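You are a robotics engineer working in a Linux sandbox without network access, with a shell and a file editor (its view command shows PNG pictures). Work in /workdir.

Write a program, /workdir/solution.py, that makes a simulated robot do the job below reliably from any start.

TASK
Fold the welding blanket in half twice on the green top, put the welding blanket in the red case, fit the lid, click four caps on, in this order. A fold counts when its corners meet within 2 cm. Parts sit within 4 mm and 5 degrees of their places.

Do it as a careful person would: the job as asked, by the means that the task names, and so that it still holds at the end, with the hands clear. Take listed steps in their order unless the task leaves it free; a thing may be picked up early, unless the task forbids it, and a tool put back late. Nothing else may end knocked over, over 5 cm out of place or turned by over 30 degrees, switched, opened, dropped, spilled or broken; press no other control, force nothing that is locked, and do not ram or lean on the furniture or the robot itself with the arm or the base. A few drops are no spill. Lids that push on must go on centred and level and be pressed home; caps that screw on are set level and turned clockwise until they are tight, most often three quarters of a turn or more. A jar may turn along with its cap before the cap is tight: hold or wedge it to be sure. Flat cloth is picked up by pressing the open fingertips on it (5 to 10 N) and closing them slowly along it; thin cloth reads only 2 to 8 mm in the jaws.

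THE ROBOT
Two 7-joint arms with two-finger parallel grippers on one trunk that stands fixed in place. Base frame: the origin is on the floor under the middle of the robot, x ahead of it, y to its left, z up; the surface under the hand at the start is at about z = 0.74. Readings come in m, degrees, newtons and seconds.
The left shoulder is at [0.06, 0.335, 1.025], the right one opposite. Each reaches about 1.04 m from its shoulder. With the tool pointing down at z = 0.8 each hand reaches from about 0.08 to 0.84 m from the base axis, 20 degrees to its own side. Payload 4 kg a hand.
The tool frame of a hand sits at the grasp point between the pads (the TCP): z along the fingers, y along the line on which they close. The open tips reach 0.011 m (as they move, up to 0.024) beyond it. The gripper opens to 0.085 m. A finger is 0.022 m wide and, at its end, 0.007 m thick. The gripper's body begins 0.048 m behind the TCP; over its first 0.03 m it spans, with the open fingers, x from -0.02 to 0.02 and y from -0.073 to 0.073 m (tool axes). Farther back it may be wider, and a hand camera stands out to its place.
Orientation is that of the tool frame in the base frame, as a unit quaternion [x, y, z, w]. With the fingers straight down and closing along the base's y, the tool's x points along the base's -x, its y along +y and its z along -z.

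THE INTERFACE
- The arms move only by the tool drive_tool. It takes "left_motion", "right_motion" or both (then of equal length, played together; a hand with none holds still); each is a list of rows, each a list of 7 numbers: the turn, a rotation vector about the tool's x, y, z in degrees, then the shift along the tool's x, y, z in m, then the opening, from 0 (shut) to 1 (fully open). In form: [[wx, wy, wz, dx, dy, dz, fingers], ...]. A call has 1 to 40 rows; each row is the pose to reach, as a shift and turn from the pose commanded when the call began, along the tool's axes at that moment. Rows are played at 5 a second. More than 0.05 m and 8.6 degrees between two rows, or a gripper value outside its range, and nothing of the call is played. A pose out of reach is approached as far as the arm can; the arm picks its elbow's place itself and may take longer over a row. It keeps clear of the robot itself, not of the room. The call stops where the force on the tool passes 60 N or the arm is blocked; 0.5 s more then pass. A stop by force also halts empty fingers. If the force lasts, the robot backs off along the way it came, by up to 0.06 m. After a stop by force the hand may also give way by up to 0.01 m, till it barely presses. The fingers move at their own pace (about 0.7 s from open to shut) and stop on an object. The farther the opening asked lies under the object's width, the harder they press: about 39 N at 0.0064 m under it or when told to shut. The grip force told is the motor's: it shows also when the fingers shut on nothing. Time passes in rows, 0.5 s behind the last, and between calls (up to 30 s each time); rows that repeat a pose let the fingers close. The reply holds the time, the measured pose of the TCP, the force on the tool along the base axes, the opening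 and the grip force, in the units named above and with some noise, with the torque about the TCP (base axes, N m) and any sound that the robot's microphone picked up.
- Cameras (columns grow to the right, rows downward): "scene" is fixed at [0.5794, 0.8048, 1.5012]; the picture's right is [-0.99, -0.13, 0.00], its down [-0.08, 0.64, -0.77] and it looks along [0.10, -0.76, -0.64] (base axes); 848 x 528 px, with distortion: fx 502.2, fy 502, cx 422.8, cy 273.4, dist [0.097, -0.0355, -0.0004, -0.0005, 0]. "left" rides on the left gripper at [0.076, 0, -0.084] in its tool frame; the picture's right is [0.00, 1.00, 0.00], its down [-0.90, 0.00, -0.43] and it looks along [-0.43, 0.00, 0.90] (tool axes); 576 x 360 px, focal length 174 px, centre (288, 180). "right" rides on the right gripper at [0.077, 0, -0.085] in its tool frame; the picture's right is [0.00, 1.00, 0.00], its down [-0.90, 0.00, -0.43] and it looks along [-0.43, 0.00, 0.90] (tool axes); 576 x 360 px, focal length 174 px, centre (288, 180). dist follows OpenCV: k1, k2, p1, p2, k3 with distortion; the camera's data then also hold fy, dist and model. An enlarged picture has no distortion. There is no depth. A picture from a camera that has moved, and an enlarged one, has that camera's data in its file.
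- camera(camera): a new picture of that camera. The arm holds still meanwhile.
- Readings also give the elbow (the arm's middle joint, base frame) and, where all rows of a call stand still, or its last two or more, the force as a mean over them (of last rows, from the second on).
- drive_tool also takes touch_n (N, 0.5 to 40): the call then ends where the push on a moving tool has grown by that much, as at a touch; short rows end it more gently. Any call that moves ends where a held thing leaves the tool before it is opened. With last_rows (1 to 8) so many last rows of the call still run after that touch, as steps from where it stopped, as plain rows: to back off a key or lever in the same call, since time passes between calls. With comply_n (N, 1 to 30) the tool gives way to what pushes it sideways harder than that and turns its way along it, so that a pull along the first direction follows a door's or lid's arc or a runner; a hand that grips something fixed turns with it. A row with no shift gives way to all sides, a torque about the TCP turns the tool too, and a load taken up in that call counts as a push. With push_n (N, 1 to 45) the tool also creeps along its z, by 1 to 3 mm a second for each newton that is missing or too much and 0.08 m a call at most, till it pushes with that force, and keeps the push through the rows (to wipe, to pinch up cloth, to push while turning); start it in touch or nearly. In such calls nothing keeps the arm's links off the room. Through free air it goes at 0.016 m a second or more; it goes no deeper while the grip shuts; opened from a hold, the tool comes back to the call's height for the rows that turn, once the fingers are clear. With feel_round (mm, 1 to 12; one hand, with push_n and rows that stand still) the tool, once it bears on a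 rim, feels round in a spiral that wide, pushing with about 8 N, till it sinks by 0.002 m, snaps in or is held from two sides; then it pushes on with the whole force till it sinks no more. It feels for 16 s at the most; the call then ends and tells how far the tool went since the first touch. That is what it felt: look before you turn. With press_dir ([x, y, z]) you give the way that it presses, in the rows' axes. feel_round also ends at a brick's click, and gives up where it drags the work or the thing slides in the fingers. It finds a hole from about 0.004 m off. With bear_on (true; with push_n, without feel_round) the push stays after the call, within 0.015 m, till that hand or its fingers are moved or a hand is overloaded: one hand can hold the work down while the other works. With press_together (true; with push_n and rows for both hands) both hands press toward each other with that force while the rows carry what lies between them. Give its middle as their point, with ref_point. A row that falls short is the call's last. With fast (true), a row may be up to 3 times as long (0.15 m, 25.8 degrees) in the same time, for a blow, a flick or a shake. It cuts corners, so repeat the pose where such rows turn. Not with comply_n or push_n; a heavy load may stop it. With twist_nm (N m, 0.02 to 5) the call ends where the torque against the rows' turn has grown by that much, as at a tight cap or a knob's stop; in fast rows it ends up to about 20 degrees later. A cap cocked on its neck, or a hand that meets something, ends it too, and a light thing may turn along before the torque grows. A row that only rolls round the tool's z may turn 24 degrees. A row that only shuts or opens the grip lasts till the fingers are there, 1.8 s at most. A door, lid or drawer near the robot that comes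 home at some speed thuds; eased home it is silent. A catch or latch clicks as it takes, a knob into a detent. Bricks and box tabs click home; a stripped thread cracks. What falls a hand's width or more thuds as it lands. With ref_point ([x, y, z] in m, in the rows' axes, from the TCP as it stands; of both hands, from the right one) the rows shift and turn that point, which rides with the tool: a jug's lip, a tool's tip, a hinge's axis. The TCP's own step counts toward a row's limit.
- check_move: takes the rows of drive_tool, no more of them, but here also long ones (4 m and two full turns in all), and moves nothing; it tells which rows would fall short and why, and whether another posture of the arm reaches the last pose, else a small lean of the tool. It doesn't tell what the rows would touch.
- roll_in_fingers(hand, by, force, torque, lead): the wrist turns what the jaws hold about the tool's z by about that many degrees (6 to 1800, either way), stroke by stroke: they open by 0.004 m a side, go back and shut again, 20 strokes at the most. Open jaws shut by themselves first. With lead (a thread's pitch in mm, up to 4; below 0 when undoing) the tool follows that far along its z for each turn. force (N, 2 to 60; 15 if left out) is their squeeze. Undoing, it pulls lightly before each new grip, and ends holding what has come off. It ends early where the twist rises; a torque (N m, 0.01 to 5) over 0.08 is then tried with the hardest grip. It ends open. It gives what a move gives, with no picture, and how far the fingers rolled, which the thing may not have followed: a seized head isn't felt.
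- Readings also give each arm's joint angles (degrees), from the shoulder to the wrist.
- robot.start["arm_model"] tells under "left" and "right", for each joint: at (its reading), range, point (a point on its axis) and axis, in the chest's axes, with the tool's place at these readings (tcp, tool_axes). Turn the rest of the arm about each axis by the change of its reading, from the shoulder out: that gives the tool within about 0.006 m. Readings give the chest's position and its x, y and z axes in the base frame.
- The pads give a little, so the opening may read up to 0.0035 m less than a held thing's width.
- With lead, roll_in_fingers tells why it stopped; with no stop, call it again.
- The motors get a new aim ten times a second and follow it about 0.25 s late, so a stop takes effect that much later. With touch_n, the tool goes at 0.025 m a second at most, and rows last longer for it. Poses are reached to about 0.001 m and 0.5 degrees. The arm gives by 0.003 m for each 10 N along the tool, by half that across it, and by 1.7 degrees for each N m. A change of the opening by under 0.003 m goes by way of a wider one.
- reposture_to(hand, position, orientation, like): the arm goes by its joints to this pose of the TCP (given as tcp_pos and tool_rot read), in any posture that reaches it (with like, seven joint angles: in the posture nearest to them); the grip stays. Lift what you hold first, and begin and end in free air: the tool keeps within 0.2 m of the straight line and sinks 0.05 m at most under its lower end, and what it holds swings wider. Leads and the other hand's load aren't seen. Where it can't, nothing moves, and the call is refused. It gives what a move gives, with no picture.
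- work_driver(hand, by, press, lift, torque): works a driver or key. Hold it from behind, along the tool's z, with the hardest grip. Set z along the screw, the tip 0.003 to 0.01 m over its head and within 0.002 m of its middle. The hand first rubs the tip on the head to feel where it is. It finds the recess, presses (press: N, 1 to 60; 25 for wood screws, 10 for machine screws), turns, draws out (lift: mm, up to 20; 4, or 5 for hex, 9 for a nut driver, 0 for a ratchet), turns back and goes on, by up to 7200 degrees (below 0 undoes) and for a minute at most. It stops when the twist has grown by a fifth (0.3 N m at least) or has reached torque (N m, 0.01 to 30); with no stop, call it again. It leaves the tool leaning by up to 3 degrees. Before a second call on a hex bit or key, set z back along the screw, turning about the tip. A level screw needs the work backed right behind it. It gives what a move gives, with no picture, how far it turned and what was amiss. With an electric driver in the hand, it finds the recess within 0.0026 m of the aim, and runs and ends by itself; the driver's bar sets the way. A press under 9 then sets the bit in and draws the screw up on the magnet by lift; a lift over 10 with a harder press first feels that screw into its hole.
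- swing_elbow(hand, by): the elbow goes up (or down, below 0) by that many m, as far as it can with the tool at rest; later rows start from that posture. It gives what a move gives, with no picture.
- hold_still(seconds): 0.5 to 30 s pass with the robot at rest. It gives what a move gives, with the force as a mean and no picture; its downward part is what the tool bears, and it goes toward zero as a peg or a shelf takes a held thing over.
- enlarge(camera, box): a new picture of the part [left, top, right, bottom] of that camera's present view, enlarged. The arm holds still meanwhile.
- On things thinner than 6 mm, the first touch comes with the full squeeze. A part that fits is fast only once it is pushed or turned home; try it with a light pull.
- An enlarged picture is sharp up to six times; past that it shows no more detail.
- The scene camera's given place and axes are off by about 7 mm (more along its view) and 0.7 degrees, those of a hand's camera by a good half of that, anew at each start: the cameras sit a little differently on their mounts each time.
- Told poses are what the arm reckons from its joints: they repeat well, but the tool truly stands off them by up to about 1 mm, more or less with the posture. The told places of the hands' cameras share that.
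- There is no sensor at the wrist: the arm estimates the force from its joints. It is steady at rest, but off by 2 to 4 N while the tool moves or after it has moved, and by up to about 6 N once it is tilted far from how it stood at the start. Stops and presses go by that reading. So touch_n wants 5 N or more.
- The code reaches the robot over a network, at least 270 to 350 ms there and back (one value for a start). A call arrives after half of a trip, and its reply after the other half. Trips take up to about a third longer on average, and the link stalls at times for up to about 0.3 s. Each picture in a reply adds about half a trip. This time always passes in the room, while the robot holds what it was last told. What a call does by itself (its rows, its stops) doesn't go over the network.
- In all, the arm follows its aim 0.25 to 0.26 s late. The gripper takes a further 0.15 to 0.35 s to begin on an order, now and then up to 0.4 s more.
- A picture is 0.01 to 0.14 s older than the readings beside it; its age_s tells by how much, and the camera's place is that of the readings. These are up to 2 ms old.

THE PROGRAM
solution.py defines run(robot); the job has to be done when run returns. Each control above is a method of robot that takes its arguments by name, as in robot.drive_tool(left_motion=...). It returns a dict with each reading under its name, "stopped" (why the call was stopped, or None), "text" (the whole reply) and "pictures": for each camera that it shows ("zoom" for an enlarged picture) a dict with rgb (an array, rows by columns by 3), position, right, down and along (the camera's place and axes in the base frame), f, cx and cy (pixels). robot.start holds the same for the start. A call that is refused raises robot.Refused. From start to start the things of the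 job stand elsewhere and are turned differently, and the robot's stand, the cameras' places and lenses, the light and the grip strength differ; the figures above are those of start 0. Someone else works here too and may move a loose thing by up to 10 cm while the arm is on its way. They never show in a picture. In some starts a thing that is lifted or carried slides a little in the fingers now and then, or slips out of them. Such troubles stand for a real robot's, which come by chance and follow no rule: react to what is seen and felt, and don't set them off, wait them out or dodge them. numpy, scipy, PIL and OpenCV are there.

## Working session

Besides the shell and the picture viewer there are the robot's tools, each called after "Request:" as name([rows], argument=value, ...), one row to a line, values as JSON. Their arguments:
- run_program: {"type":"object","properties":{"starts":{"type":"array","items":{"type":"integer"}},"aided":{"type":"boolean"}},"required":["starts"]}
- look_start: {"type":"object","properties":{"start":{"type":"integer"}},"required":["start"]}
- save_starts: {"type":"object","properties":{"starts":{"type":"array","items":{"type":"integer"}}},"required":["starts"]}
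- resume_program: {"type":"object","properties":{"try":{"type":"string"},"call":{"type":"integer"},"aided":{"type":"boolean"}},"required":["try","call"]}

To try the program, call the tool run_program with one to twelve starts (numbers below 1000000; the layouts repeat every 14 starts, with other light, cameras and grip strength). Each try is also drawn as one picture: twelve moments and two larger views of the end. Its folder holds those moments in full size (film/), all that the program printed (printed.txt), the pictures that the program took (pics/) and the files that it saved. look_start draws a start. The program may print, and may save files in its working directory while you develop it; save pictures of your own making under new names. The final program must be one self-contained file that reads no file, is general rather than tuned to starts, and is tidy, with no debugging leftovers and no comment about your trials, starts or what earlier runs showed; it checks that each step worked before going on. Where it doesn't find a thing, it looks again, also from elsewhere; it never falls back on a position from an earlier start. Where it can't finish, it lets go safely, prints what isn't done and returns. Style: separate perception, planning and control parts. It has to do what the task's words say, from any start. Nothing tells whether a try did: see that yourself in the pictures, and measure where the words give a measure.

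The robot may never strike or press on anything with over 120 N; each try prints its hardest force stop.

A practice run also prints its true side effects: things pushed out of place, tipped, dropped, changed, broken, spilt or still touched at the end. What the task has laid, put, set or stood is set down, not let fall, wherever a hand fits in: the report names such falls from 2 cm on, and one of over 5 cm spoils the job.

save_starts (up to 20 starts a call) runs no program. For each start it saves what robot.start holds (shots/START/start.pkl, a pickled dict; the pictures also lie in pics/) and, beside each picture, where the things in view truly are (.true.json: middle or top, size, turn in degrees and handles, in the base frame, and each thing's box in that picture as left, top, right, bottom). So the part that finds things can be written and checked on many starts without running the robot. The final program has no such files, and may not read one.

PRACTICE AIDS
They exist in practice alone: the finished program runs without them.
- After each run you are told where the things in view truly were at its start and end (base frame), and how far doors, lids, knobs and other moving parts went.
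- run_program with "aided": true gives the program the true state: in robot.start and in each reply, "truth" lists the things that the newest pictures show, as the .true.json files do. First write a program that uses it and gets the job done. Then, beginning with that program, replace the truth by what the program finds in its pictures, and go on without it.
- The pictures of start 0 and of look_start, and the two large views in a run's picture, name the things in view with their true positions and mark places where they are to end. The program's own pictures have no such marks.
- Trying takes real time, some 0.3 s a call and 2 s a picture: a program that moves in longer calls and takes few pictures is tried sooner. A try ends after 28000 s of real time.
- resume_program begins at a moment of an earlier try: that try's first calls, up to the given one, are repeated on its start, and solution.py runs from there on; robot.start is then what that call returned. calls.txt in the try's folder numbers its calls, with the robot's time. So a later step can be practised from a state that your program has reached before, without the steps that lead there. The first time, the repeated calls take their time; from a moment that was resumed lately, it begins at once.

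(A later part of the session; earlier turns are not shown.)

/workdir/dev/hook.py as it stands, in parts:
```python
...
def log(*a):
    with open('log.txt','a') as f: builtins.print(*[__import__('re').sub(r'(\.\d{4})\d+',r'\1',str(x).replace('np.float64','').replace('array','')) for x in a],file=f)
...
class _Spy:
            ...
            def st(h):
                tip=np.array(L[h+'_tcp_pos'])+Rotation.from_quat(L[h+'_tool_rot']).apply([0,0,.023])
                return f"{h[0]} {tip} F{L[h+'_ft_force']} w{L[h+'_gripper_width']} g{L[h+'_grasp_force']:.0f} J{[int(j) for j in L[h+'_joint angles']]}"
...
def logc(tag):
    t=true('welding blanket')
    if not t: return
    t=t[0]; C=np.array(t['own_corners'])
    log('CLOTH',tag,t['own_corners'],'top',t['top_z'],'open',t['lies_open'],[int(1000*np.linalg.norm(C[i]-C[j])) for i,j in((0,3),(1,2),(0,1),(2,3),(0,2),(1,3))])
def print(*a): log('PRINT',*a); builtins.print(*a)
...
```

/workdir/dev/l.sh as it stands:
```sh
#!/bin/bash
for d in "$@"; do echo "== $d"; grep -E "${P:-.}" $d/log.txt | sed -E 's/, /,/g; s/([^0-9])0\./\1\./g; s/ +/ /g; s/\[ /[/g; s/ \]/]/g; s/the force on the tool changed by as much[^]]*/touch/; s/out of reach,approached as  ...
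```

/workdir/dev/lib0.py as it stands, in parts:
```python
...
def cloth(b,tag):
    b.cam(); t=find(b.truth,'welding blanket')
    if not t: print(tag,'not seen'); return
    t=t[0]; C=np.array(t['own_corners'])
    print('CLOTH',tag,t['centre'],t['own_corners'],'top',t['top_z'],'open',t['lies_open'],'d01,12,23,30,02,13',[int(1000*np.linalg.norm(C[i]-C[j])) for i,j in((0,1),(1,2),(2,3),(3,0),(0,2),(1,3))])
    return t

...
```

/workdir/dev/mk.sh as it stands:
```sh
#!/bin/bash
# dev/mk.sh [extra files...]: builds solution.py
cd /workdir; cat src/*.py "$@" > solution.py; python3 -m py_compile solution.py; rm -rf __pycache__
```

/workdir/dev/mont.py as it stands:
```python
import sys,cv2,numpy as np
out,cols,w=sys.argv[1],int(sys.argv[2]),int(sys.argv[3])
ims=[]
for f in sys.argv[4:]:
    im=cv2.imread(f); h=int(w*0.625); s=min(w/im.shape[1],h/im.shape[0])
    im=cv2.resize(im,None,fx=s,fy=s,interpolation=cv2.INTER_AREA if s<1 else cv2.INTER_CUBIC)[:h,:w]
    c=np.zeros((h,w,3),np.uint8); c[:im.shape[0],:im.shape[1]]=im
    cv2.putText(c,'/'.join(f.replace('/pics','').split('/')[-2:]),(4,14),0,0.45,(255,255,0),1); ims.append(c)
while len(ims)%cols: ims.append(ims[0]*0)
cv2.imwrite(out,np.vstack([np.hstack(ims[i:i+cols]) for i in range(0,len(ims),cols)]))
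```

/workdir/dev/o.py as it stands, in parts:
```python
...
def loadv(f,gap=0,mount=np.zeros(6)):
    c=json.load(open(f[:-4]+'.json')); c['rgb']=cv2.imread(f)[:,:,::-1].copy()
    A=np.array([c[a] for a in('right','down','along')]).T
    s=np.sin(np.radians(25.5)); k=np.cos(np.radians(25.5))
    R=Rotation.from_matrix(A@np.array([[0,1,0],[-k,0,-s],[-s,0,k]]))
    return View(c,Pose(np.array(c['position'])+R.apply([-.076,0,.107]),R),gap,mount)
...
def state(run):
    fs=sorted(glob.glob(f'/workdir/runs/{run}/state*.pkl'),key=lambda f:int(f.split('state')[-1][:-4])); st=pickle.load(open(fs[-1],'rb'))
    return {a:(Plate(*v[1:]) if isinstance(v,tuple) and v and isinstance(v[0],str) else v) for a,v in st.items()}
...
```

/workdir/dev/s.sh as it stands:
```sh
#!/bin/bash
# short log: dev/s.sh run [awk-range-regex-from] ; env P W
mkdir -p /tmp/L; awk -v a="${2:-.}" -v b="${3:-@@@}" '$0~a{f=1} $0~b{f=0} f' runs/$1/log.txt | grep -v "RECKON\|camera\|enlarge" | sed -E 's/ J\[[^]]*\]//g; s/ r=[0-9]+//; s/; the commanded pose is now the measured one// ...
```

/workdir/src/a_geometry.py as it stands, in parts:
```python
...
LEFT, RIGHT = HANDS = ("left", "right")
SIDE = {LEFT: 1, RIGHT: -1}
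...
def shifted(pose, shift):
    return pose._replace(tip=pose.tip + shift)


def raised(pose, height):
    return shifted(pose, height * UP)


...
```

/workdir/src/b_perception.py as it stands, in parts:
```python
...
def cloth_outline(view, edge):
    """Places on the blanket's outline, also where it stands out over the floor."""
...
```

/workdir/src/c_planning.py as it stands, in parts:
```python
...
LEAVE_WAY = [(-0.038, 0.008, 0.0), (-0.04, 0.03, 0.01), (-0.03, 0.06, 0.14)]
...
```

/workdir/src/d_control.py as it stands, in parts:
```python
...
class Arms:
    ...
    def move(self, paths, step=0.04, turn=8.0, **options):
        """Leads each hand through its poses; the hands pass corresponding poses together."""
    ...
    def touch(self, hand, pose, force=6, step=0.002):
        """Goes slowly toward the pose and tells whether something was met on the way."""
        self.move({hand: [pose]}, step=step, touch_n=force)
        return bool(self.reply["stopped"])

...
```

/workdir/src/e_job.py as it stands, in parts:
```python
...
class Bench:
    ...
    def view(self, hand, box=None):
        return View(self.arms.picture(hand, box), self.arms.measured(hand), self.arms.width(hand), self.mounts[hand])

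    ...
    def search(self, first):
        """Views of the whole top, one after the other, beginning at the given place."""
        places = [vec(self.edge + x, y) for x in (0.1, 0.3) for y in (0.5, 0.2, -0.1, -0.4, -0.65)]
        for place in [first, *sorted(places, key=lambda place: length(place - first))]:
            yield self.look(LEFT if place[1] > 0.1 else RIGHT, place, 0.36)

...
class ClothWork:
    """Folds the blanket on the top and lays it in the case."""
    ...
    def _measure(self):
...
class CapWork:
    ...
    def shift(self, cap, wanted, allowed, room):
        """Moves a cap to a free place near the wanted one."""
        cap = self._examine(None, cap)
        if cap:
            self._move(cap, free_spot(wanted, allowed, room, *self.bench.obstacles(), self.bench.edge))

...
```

View /tmp/m.png

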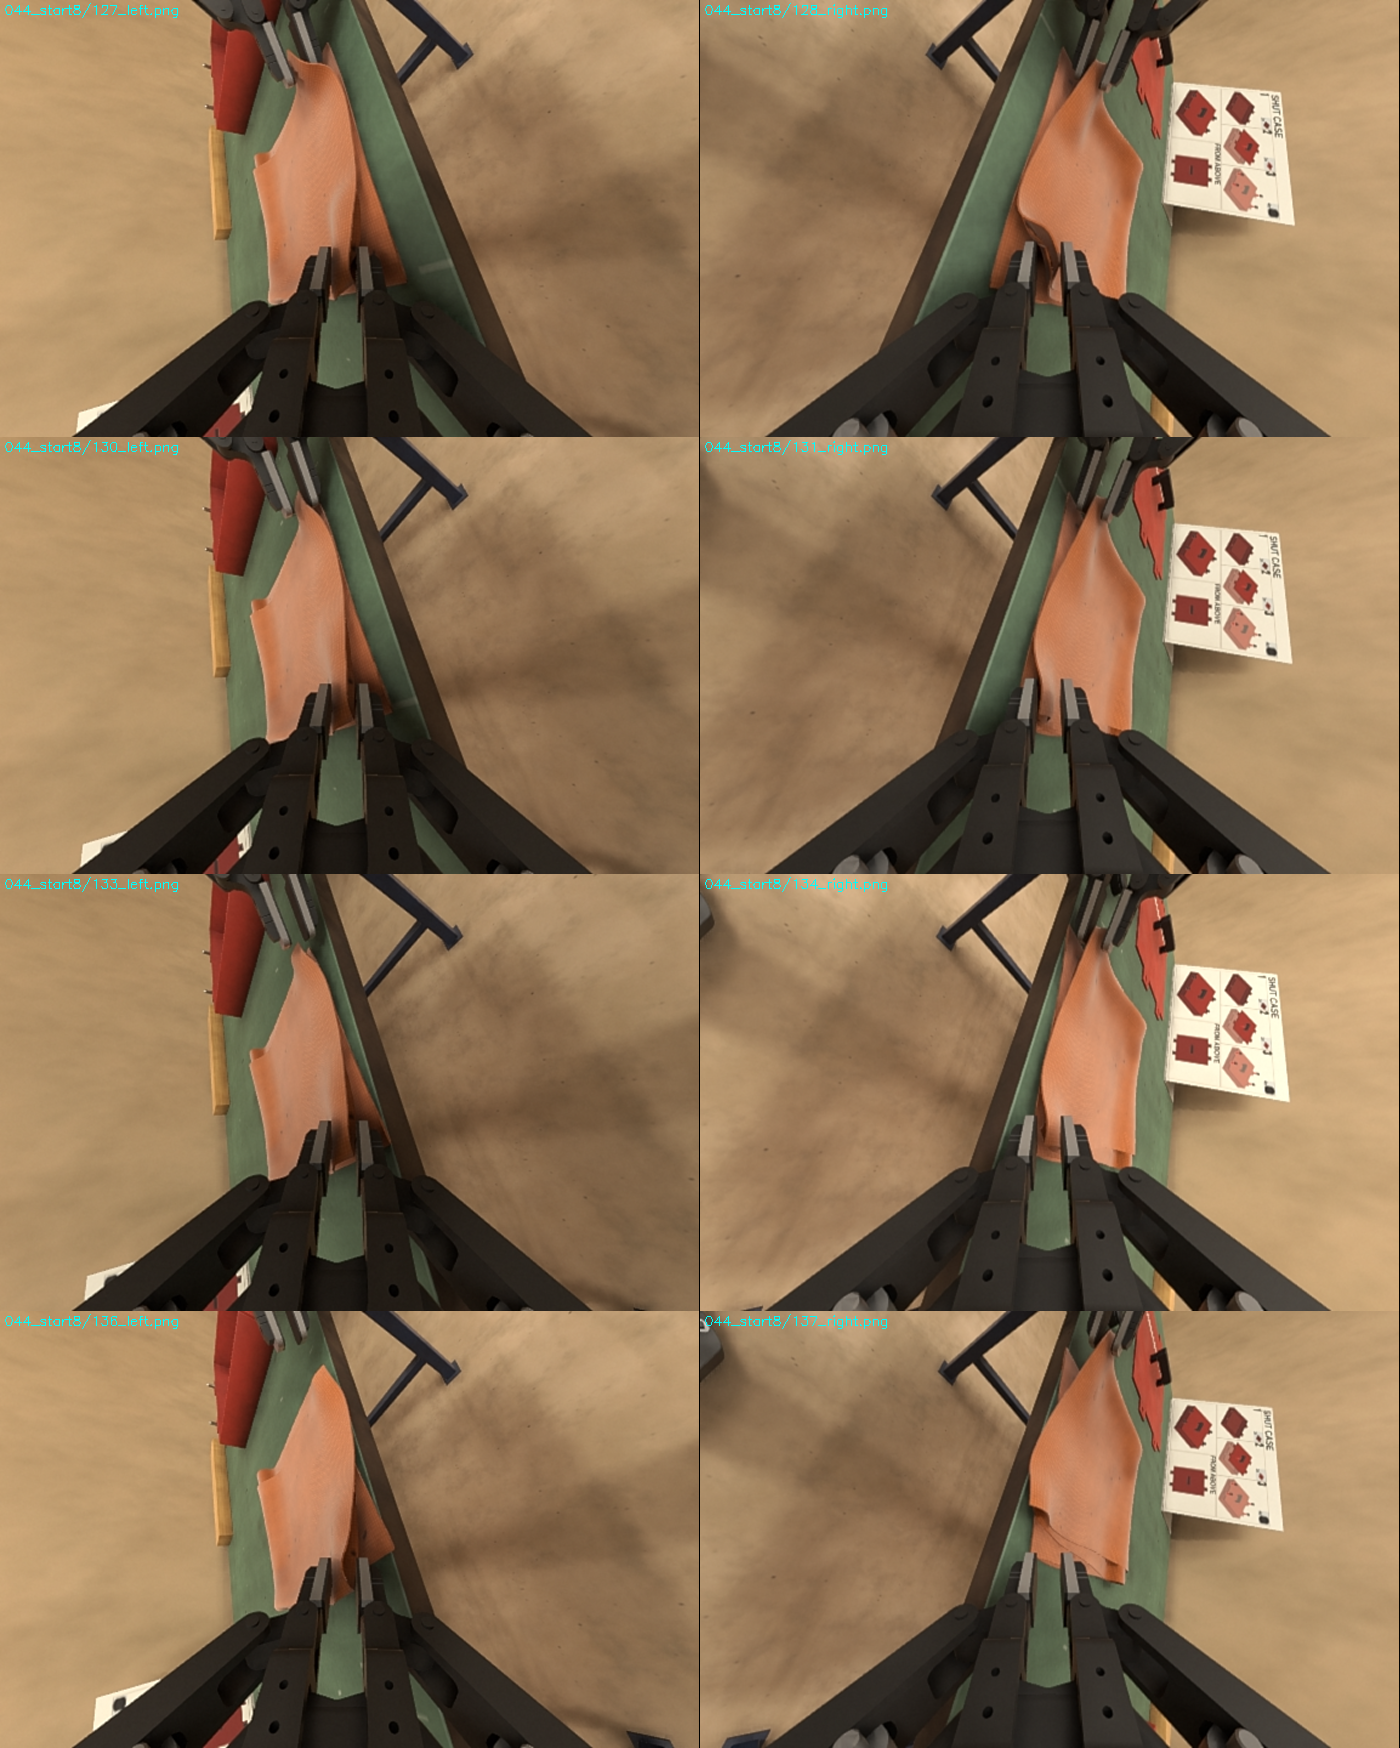

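```bash
cd /workdir && cat > /tmp/x1.py <<'E'
_steps2=steps_of
def steps_of(bench):
    _steps2(bench)
    arms=bench.arms; cloth=ClothWork(bench,None)
    arms.wrist_bend=dict.fromkeys(HANDS,-1)
    for h in HANDS: arms.told[h]=arms.told[h]._replace(opening=0.0)
    def snap(tag): bench.view(LEFT); bench.view(RIGHT); logc(tag)
    def work():
        arms.move({hand: [shifted(arms.told[hand], [0, -0.0045 * SIDE[hand], 0])] for hand in HANDS}, step=0.002)
        for hand,o in ((LEFT,.33),(RIGHT,.2)):
            arms.move({hand: [raised(arms.told[hand], o*.085/2)._replace(opening=o)] * 3})
            if hand==LEFT: snap('opened')
            arms.move({hand: [shifted(arms.told[hand], [ahead, aside * SIDE[hand], up]) for ahead, aside, up in LEAVE_WAY[:2]]}, step=0.012)
            snap('left')
        arms.move({hand: [shifted(arms.told[hand], [.01, .03 * SIDE[hand], .13])] for hand in HANDS}, step=0.012)
        cloth._measure()
    return [('x',work,1)]
E
dev/mk.sh dev/hook.py /tmp/st.py /tmp/x1.py
```

```text
(no output)
```

Request:
resume_program(try="043_start8", call=98, aided=true)

```text
start 8: the program ran to its end; ended at 254 s after 19 calls; force stops 0; side effects: none; picture: runs/045_start8/film.png
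truly, at the start (base frame, m): welding blanket middle [0.738, -0.114, 0.741], its own corners [[0.53, 0.087, 0.741], [0.542, -0.314, 0.741], [0.939, -0.309, 0.741], [0.927, 0.093, 0.741]], 100% lying open; green top top [0.87, -0.1, 0.74], turned -90.0 degrees; blanket case top [0.715, -0.485, 0.744], turned -90.0 degrees; case lid middle [0.765, 0.308, 0.758], turned -170.0 degrees; black cap middle [0.56, 0.137, 0.748], turned -68.0 degrees; black cap middle [0.554, 0.212, 0.748], turned 72.0 degrees; black cap middle [0.578, 0.337, 0.748], turned -155.0 degrees; black cap middle [0.541, 0.418, 0.748], turned -119.0 degrees; red case middle [0.715, -0.485, 0.773], turned -90.0 degrees
truly, at the end (base frame, m): welding blanket middle [0.635, -0.107, 0.744], its own corners [[0.541, -0.195, 0.762], [0.547, -0.201, 0.741], [0.54, -0.202, 0.743], [0.546, -0.189, 0.752]], 26% lying open; green top top [0.87, -0.1, 0.74], turned -90.0 degrees; blanket case top [0.715, -0.485, 0.744], turned -90.0 degrees; case lid middle [0.765, 0.308, 0.758], turned -170.0 degrees; black cap middle [0.56, 0.137, 0.748], turned -68.0 degrees; black cap middle [0.554, 0.212, 0.748], turned 72.0 degrees; black cap middle [0.578, 0.337, 0.748], turned -155.0 degrees; black cap middle [0.541, 0.418, 0.748], turned -119.0 degrees; red case middle [0.715, -0.485, 0.773], turned -90.0 degrees
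The job is done.
```

```bash
cd /workdir && dev/s.sh 045_start8; python3 dev/mont.py /tmp/m.png 2 600 $(ls runs/045_start8/pics/*.png | tail -8)
```

```text
1 [] t=219.9 l [.566 -.0296 .7534] F[.9,1.5,1.6] w.0029 g38 | r [.5609 -.1726 .7541] F[-3.9,.1,2.5] w.0031 g38
2 [] t=221.3 l [.5654 -.03 .7675] F[1.6,-.2,.2] w.0281 g0
CLOTH opened [[.549,-.193,.769],[.547,-.201,.741],[.54,-.202,.743],[.554,-.183,.762]] top .774 open .26 [13,7,29,30,28,28]
5 [] t=224.5 l [.5253 -.0001 .7784] F[1.0,-.2,.8] w.0281 g0
CLOTH left [[.549,-.193,.769],[.547,-.201,.741],[.54,-.202,.743],[.554,-.183,.762]] top .769 open .26 [13,7,29,30,28,28]
8 [] t=226.8 r [.5609 -.1723 .7622] F[-3.3,.5,3.0] w.0172 g0
9 [] t=229.0 r [.521 -.2025 .7729] F[-3.2,1.8,2.3] w.0172 g0
CLOTH left [[.541,-.195,.762],[.547,-.201,.741],[.54,-.202,.743],[.546,-.189,.752]] top .769 open .26 [12,7,22,16,20,16]
12 [] t=233.2 l [.5349 .0289 .908] F[2.1,-.2,-.7] w.0281 g0 | r [.5301 -.2309 .9035] F[-2.9,1.2,.6] w.0172 g0
13 [_reposture<reposture<travel] t=238.4 l [.5803 .0807 .9491] F[-.9,-.2,-.9] w.0281 g0
14 [_reposture<reposture<travel] t=243.8 r [.5807 -.3254 .9492] F[.5,.8,2.0] w.0172 g0
15 [travel<_measure] t=245.7 l [.5911 .0817 .9499] F[-.1,-.2,.5] w.0 g30 | r [.5868 -.3246 .9491] F[-1.3,-1.4,2.7] w.0 g30
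Sheet([.1973 .1944] near [.5391 -.0053] [.5376 -.1997] far [.7368 -.015] [.7339 -.2094])
CLOTH measure [[.541,-.195,.762],[.547,-.201,.741],[.54,-.202,.743],[.546,-.189,.752]] top .769 open .26 [12,7,22,16,20,16]
18 [travel<rest] t=250.6 l [.4498 .55 .98] F[.2,-.1,-.2] w.0 g30
19 [travel<rest] t=254.0 r [.4501 -.5496 .9803] F[-1.5,.6,.9] w.0 g29
PRINT The job is done.
```

View /tmp/m.png

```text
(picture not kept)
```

```bash
cd /workdir; python3 - <<'E'
import glob,json,re,numpy as np
for d in sorted(glob.glob('runs/043_*')):
    L=open(d+'/log.txt').read().splitlines(); step=-1; o=[];cs=[]
    for l in L:
        if l.startswith('STEP'): step=int(l.split()[1])
        if step!=3: continue
        m=re.search(r'r \[([^\]]*)\] F',l)
        if m: tip=np.array(m.group(1).split(),float)
        if l.startswith('corner'): cs.append(l[7:])
        if l.startswith('CLOTH'):
            C=np.array(json.loads(l[l.index('[['):l.index(']]')+2]))
            if 'tail' in l: o=((C[[0,3]]-tip)*1000).round().astype(int).tolist()
            last=C
    print(d,cs,o,last[[0,3],2])
import cv2
a=[cv2.resize(cv2.imread(f'runs/045_start8/pics/{n}.png')[y:y+130,x:x+170],None,fx=4,fy=4,interpolation=cv2.INTER_CUBIC) for n,x,y in(('131_right',200,140),('136_right',200,140),('135_left',180,20),('143_right',170,0))]
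cv2.imwrite('/tmp/m.png',np.vstack([np.hstack(a[:2]),np.hstack(a[2:])]))
E
```

```text
runs/043_start1 ['[0.4926 0.1723]', '[ 0.4836 -0.017 ]'] [[-7, -26, 16], [-8, -18, 14]] [0.746 0.744]
runs/043_start12 ['[ 0.4919 -0.029 ]', '[ 0.4859 -0.2197]'] [[-8, -24, 16], [-8, -18, 13]] [0.746 0.744]
runs/043_start13 ['[ 0.4946 -0.0243]', '[ 0.4865 -0.2136]'] [[-5, -24, 14], [-6, -21, 13]] [0.746 0.744]
runs/043_start14 ['[0.4899 0.0231]', '[ 0.4849 -0.168 ]'] [[-6, -25, 19], [-6, -19, 16]] [0.746 0.744]
runs/043_start15 ['[0.4931 0.1743]', '[ 0.4847 -0.0134]'] [[-5, -29, 12], [-7, -25, 12]] [0.745 0.744]
runs/043_start18 ['[0.4907 0.0745]', '[ 0.4839 -0.1197]'] [[-6, -27, 12], [-7, -24, 10]] [0.745 0.744]
runs/043_start19 ['[0.492  0.0698]', '[ 0.4846 -0.1189]'] [[-8, -25, 15], [-11, -17, 13]] [0.745 0.744]
runs/043_start20 ['[0.4875 0.0847]', '[ 0.482 -0.117]'] [[-3, -23, 14], [-2, -20, 10]] [0.746 0.744]
runs/043_start23 ['[0.4901 0.1343]', '[ 0.4823 -0.0669]'] [[-9, -23, 16], [-10, -20, 14]] [0.746 0.744]
runs/043_start24 ['[ 0.491  -0.0285]', '[ 0.4853 -0.2226]'] [[-5, -25, 16], [-6, -22, 15]] [0.745 0.744]
runs/043_start25 ['[0.4891 0.0694]', '[ 0.4833 -0.1201]'] [[-5, -24, 19], [-8, -13, 16]] [0.745 0.744]
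runs/043_start8 ['[ 0.4871 -0.0172]', '[ 0.4827 -0.218 ]'] [[-9, -22, 17], [-6, -11, 9]] [0.744 0.744]
```

View /tmp/m.png

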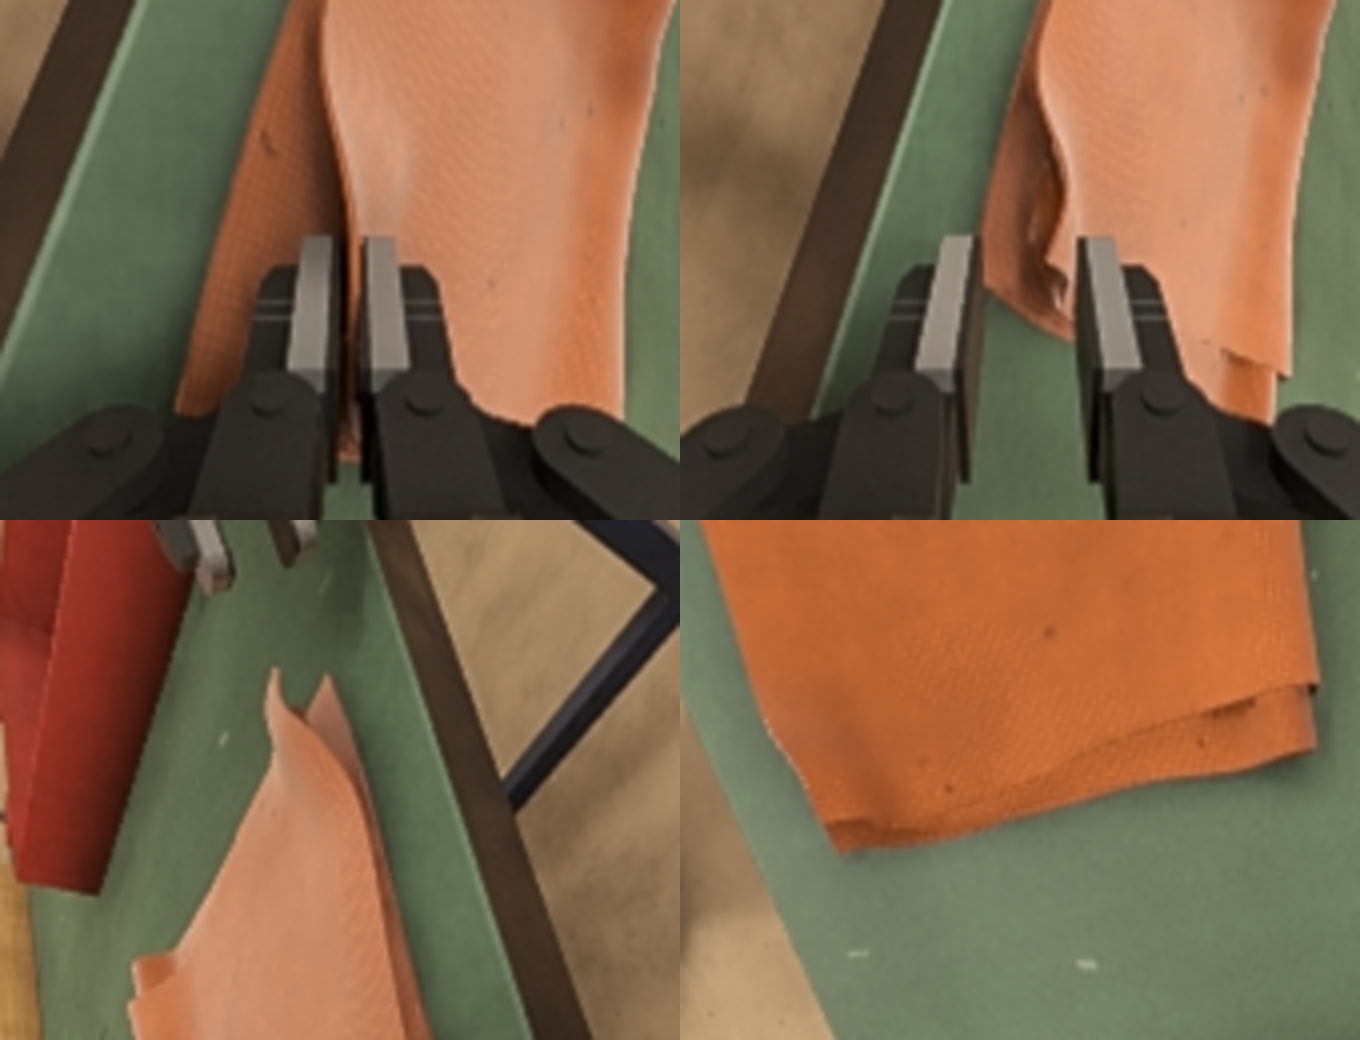

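```bash
cd /workdir && python3 - <<'E'
s=open('/tmp/x1.py').read()
s=s.replace("arms.move({hand: [shifted(arms.told[hand], [0, -0.0045 * SIDE[hand], 0])] for hand in HANDS}, step=0.002)","arms.shift(LEFT,[0,-.007,0],step=.002)").replace("(RIGHT,.2)","(RIGHT,.33)").replace("            if hand==LEFT: snap('opened')\n","").replace("        cloth._measure()\n","        bench.rest=lambda *a:0\n")
open('/tmp/x1.py','w').write(s)
E
dev/mk.sh dev/hook.py /tmp/st.py /tmp/x1.py
```

```text
(no output)
```

Request:
resume_program(try="043_start8", call=98, aided=true)

```text
start 8: the program ran to its end; ended at 233 s after 10 calls; force stops 0; side effects: none; picture: runs/046_start8/film.png
truly, at the start (base frame, m): welding blanket middle [0.738, -0.114, 0.741], its own corners [[0.53, 0.087, 0.741], [0.542, -0.314, 0.741], [0.939, -0.309, 0.741], [0.927, 0.093, 0.741]], 100% lying open; green top top [0.87, -0.1, 0.74], turned -90.0 degrees; blanket case top [0.715, -0.485, 0.744], turned -90.0 degrees; case lid middle [0.765, 0.308, 0.758], turned -170.0 degrees; black cap middle [0.56, 0.137, 0.748], turned -68.0 degrees; black cap middle [0.554, 0.212, 0.748], turned 72.0 degrees; black cap middle [0.578, 0.337, 0.748], turned -155.0 degrees; black cap middle [0.541, 0.418, 0.748], turned -119.0 degrees; red case middle [0.715, -0.485, 0.773], turned -90.0 degrees
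truly, at the end (base frame, m): welding blanket middle [0.635, -0.108, 0.744], its own corners [[0.542, -0.199, 0.761], [0.547, -0.201, 0.741], [0.54, -0.202, 0.742], [0.547, -0.193, 0.752]], 26% lying open; green top top [0.87, -0.1, 0.74], turned -90.0 degrees; blanket case top [0.715, -0.485, 0.744], turned -90.0 degrees; case lid middle [0.765, 0.308, 0.758], turned -170.0 degrees; black cap middle [0.56, 0.137, 0.748], turned -68.0 degrees; black cap middle [0.554, 0.212, 0.748], turned 72.0 degrees; black cap middle [0.578, 0.337, 0.748], turned -155.0 degrees; black cap middle [0.541, 0.418, 0.748], turned -119.0 degrees; red case middle [0.715, -0.485, 0.773], turned -90.0 degrees
The job is done.
```

```bash
cd /workdir && cat > /tmp/x1.py <<'E'
_steps2=steps_of
def steps_of(bench):
    _steps2(bench)
    arms=bench.arms; cloth=ClothWork(bench,None)
    arms.wrist_bend=dict.fromkeys(HANDS,-1)
    for h in HANDS: arms.told[h]=arms.told[h]._replace(opening=0.0)
    def snap(tag): bench.view(LEFT); logc(tag)
    def work():
        laid=arms.told[RIGHT]
        arms.shift(LEFT,[0,-.007,0],step=.002)
        for hand in HANDS:
            o=.33
            arms.move({hand: [raised(arms.told[hand], o*.085/2)._replace(opening=o)] * 3})
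            arms.move({hand: [shifted(arms.told[hand], [ahead, aside * SIDE[hand], up]) for ahead, aside, up in LEAVE_WAY[:2]]}, step=0.012)
        snap('left')
        pat=shifted(laid,[-.008,-.008,0])
        arms.move({RIGHT:[raised(arms.told[RIGHT],.03)._replace(opening=0.),raised(pat,.035),raised(pat,.015)]},step=.015)
        arms.touch(RIGHT,raised(pat,-.012))
        snap('pressed')
        arms.move({RIGHT:[raised(pat,.04)]},step=.012)
        snap('up')
        bench.rest=lambda *a:0
    return [('x',work,1)]
E
dev/mk.sh dev/hook.py /tmp/st.py /tmp/x1.py
```

```text
(no output)
```

Request:
resume_program(try="043_start8", call=98, aided=true)

```text
start 8: the program ran to its end; ended at 236 s after 11 calls; force stops 0; side effects: none; picture: runs/047_start8/film.png
truly, at the start (base frame, m): welding blanket middle [0.738, -0.114, 0.741], its own corners [[0.53, 0.087, 0.741], [0.542, -0.314, 0.741], [0.939, -0.309, 0.741], [0.927, 0.093, 0.741]], 100% lying open; green top top [0.87, -0.1, 0.74], turned -90.0 degrees; blanket case top [0.715, -0.485, 0.744], turned -90.0 degrees; case lid middle [0.765, 0.308, 0.758], turned -170.0 degrees; black cap middle [0.56, 0.137, 0.748], turned -68.0 degrees; black cap middle [0.554, 0.212, 0.748], turned 72.0 degrees; black cap middle [0.578, 0.337, 0.748], turned -155.0 degrees; black cap middle [0.541, 0.418, 0.748], turned -119.0 degrees; red case middle [0.715, -0.485, 0.773], turned -90.0 degrees
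truly, at the end (base frame, m): welding blanket middle [0.635, -0.108, 0.744], its own corners [[0.539, -0.201, 0.745], [0.547, -0.201, 0.741], [0.54, -0.202, 0.742], [0.542, -0.197, 0.744]], 26% lying open; green top top [0.87, -0.1, 0.74], turned -90.0 degrees; blanket case top [0.715, -0.485, 0.744], turned -90.0 degrees; case lid middle [0.765, 0.308, 0.758], turned -170.0 degrees; black cap middle [0.56, 0.137, 0.748], turned -68.0 degrees; black cap middle [0.554, 0.212, 0.748], turned 72.0 degrees; black cap middle [0.578, 0.337, 0.748], turned -155.0 degrees; black cap middle [0.541, 0.418, 0.748], turned -119.0 degrees; red case middle [0.715, -0.485, 0.773], turned -90.0 degrees
The job is done.
```

```bash
cd /workdir && dev/s.sh $(ls runs | tail -1)
```

```text
1 [shift] t=220.2 l [.5661 -.0322 .7537] F[1.2,1.2,1.3] w.0029 g38
2 [] t=221.6 l [.5657 -.0325 .7681] F[1.3,1.2,.4] w.0281 g0
3 [] t=223.8 l [.5254 -.0033 .7782] F[-.6,.5,-.1] w.0281 g0
4 [] t=225.2 r [.5614 -.1764 .7684] F[-2.7,.7,2.3] w.0281 g0
5 [] t=227.3 r [.5212 -.2067 .7787] F[-2.7,.3,3.6] w.0281 g0
CLOTH left [[.542,-.199,.761],[.547,-.201,.741],[.54,-.202,.742],[.547,-.193,.752]] top .769 open .26 [11,7,20,15,19,13]
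7 [] t=230.0 r [.5528 -.185 .7688] F[-3.4,.3,3.8] w.0 g30
8 [touch] t=233.4 r [.5532 -.1848 .7504] F[-2.4,.8,6.1] w.0 g29 !! ["stopped in row 13 (right hand): touch]
CLOTH pressed [[.54,-.2,.742],[.547,-.201,.74],[.541,-.202,.741],[.543,-.196,.742]] top .769 open .26 [5,6,7,6,2,6]
10 [] t=235.4 r [.5515 -.1824 .7923] F[-3.3,.4,1.8] w.0 g30
CLOTH up [[.539,-.201,.745],[.547,-.201,.741],[.54,-.202,.742],[.542,-.197,.744]] top .769 open .26 [5,7,8,5,3,7]
PRINT The job is done.
```

```bash
cd /workdir && cat >> dev/o.py <<'E'
def shots(run):
    """(log line index, who, file) of each picture"""
    L=open(f'/workdir/runs/{run}/log.txt').read().splitlines()
    fs=sorted((f for f in glob.glob(f'/workdir/runs/{run}/pics/*.png') if not os.path.basename(f).startswith('000')),key=lambda f:int(os.path.basename(f).split('_')[0]))
    ix=[i for i,l in enumerate(L) if '] camera ' in l or '] enlarge ' in l]
    return L,[(i,L[i].split()[1],f) for i,f in zip(ix,fs)]
E
python3 - <<'E'
exec(open('dev/o.py').read())
for d in sorted(glob.glob('runs/043_*')):
    run=d[5:]; st=state(run); L,S=shots(run); S=[s for s in S if '_measure' in s[1]][:22]; o=[]
    for a,b in zip(S[::2],S[1::2]):
        views={LEFT:loadv(a[2],0,st['mounts'][LEFT]),RIGHT:loadv(b[2],0,st['mounts'][RIGHT])}
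        middle = np.mean([view.origin[1] for view in views.values()])
        halves = {hand: cloth_outline(view, st['edge']) for hand, view in views.items()}
        outline = np.vstack([half[SIDE[hand] * (half[:, 1] - middle) > -0.03] for hand, half in halves.items()])
        o.append('%d/%d'%tuple(1000*np.sort(cv2.minAreaRect(outline.astype(np.float32))[1])))
    print(run,*o)
E
```

```text
043_start1 410/410 399/410 209/406 209/405 205/408 207/208 206/209 204/207
043_start12 411/412 402/411 207/408 207/407 204/409 207/207 207/208 206/206
043_start13 409/412 399/409 208/405 208/405 205/410 204/213 204/211 201/208
043_start14 411/411 404/411 208/406 208/406 205/410 207/208 206/208 203/206
043_start15 409/410 395/413 208/405 208/405 203/409 203/210 203/209 202/208
043_start18 411/414 398/410 209/407 208/406 204/409 206/210 206/209 203/207
043_start19 406/412 398/412 207/405 207/405 204/408 206/210 206/210 203/208Traceback (most recent call last):
  File "<stdin>", line 3, in <module>
  File "<string>", line 24, in state
EOFError: Ran out of input
```

```bash
cd /workdir && for r in 1 15 20; do echo == $r; P="left the tool|^zoom|PRINT|found caps" W=170 dev/s.sh 043_start$r "STEP 6" | sed -E 's/ F\[[^]]*\]//; s/"stopped in row.*//' | head -40; done
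```

```text
== 1
zoom C([.5482 .3726] z.740 up)
178 [_carry<_move] t=426.8 l [.6501 .213 .774] w.0 g30 !! ['stopped in row 16 (left hand): the held thing left the tool']
PRINT Trying to click the caps on: the load slipped from the fingers.
found caps [C([.5839 .555] z.740 up),C([.6617 .2923] z.740 SIDE158),C([.5838 .4217] z.740 up),C([.5399 .4262] z.740 SIDE-5)]
zoom C([.6617 .292] z.740 SIDE158)
zoom C([.6533 .0161] z.740 SIDE120)
zoom C([.5766 .1193] z.740 SIDE131)
zoom C([.6513 .0141] z.740 SIDE120)
zoom C([.572 .115] z.740 SIDE131)
zoom C([.6522 .0141] z.740 SIDE120)
zoom C([.5705 .1143] z.740 SIDE131)
274 [_carry<_move] t=662.7 l [.6251 .0877 .7756] w.0 g31 !! ['heard: thud','stopped in row 7 (left hand): the held thing left the tool']
PRINT Trying to click the caps on: the load slipped from the fingers.
found caps [C([.5836 .5552] z.740 up),C([.5836 .417] z.740 SIDE-15),C([.5389 .4313] z.740 up)]
zoom C([.584 .421] z.740 up)
zoom C([.651 .0154] z.740 up)
zoom C([.5392 .4306] z.740 up)
zoom C([.651 .0143] z.740 up)
zoom C([.5839 .5549] z.740 up)
zoom C([.6507 .0153] z.740 up)
found caps []
PRINT Trying to click the caps on: no loose cap was found within reach.
found caps []
found caps []
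PRINT Trying to click the caps on: no loose cap was found within reach.
found caps []
found caps []
PRINT Trying to click the caps on: no loose cap was found within reach.
found caps []
found caps []
PRINT Trying to click the caps on: no loose cap was found within reach.
found caps []
found caps []
PRINT Trying to click the caps on: no loose cap was found within reach.
found caps []
found caps []
PRINT Trying to click the caps on: no loose cap was found within reach.
PRINT Not done: click the caps on.
== 15
zoom C([.5477 .3737] z.740 up)
zoom C([.6513 .0184] z.740 up)
zoom C([.5838 .4222] z.740 up)
220 [_carry<_move] t=499.4 l [.6512 .3415 .7757] w.0 g21 !! ['stopped in row 11 (left hand): the held thing left the tool']
PRINT Trying to click the caps on: the load slipped from the fingers.
found caps [C([.5833 .5564] z.740 up),C([.6609 .4147] z.740 up),C([.5384 .432] z.740 up)]
zoom C([.6615 .4124] z.740 DOWN)
zoom C([.6518 .0178] z.740 DOWN)
zoom C([.5719 .1175] z.740 DOWN)
zoom C([.6529 .017] z.740 DOWN)
zoom C([.5727 .117] z.740 DOWN)
zoom C([.652 .0166] z.740 DOWN)
zoom C([.5724 .1169] z.740 DOWN)
zoom C([.64 .0224] z.740 DOWN)
zoom C([.6721 -.0647] z.740 DOWN)
PRINT Trying to click the caps on: no cap could be picked up.
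zoom C([.6512 .0567] z.740 DOWN)
zoom C([.5721 -.0447] z.740 DOWN)
368 [_carry<_move] t=853.0 r [.6506 .0058 .7762] w.0 g21 !! ['stopped in row 10 (right hand): the held thing left the tool']
PRINT Trying to click the caps on: the load slipped from the fingers.
found caps [C([.5838 .5563] z.740 up),C([.5389 .4321] z.740 up),C([.5423 -.0641] z.740 up)]
zoom C([.5421 -.064] z.740 up)
zoom C([.5387 .4317] z.740 up)
402 [_carry<_move] t=917.6 l [.651 .2683 .7762] w.0 g21 !! ['stopped in row 16 (left hand): the held thing left the tool']
PRINT Trying to click the caps on: the load slipped from the fingers.
found caps [C([.5836 .5565] z.740 up),C([.6309 .3636] z.740 up)]
zoom C([.6309 .3629] z.740 up)
zoom C([.6508 .0184] z.740 up)
zoom C([.5835 .5559] z.740 up)
zoom C([.6515 .0176] z.740 up)
PRINT The job is done.
== 20
zoom C([.5426 .3171] z.740 up)
zoom C([.5779 .3652] z.740 up)
205 [_carry<_move] t=483.8 l [.6496 .0145 .7753] w.0 g30 !! ['stopped in row 25 (left hand): the held thing left the tool']
PRINT Trying to click the caps on: the load slipped from the fingers.
found caps [C([.5692 .4848] z.740 up),C([.5595 .4162] z.740 up),C([.6647 .1096] z.740 up)]
zoom C([.6648 .1097] z.740 up)
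222 [_carry<_set_on] t=516.5 r [.7111 -.0357 .7755] w.0 g30 !! ['stopped in row 12 (right hand): the held thing left the tool']
PRINT Trying to click the caps on: the load slipped from the fingers.
found caps [C([.569 .4851] z.740 up),C([.5595 .4165] z.740 up),C([.7283 .0678] z.740 up)]
zoom C([.7285 .0689] z.740 DOWN)
zoom C([.649 -.0403] z.740 DOWN)
zoom C([.6473 -.0406] z.740 SIDE-63)
zoom C([.6473 -.0402] z.740 up)
zoom C([.5593 .4167] z.740 up)
285 [_carry<_move] t=665.5 l [.6469 .1252 .777] w.0 g30 !! ['stopped in row 23 (left hand): the held thing left the tool']
PRINT Trying to click the caps on: the load slipped from the fingers.
found caps [C([.569 .4853] z.740 up),C([.7134 .1827] z.740 up)]
zoom C([.7128 .183] z.740 DOWN)
zoom C([.6484 -.0407] z.740 DOWN)
315 [_tip_over<_fetch<fit] t=732.0 r [.6506 -.0428 .769] w.0 g31 !! ['stopped in row 6 (right hand): the held thing left the tool']
PRINT Trying to click the caps on: the load slipped from the fingers.
found caps [C([.9336 -.0655] z.740 SIDE91),C([.569 .4855] z.740 up)]
zoom C([.9339 -.0647] z.740 SIDE89)
zoom C([.5689 .4851] z.740 up)
335 [_carry<_move] t=776.1 l [.6466 .1406 .7751] w.0 g30 !! ['stopped in row 24 (left hand): the held thing left the tool']
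PRINT Trying to click the caps on: the load slipped from the fingers.
```

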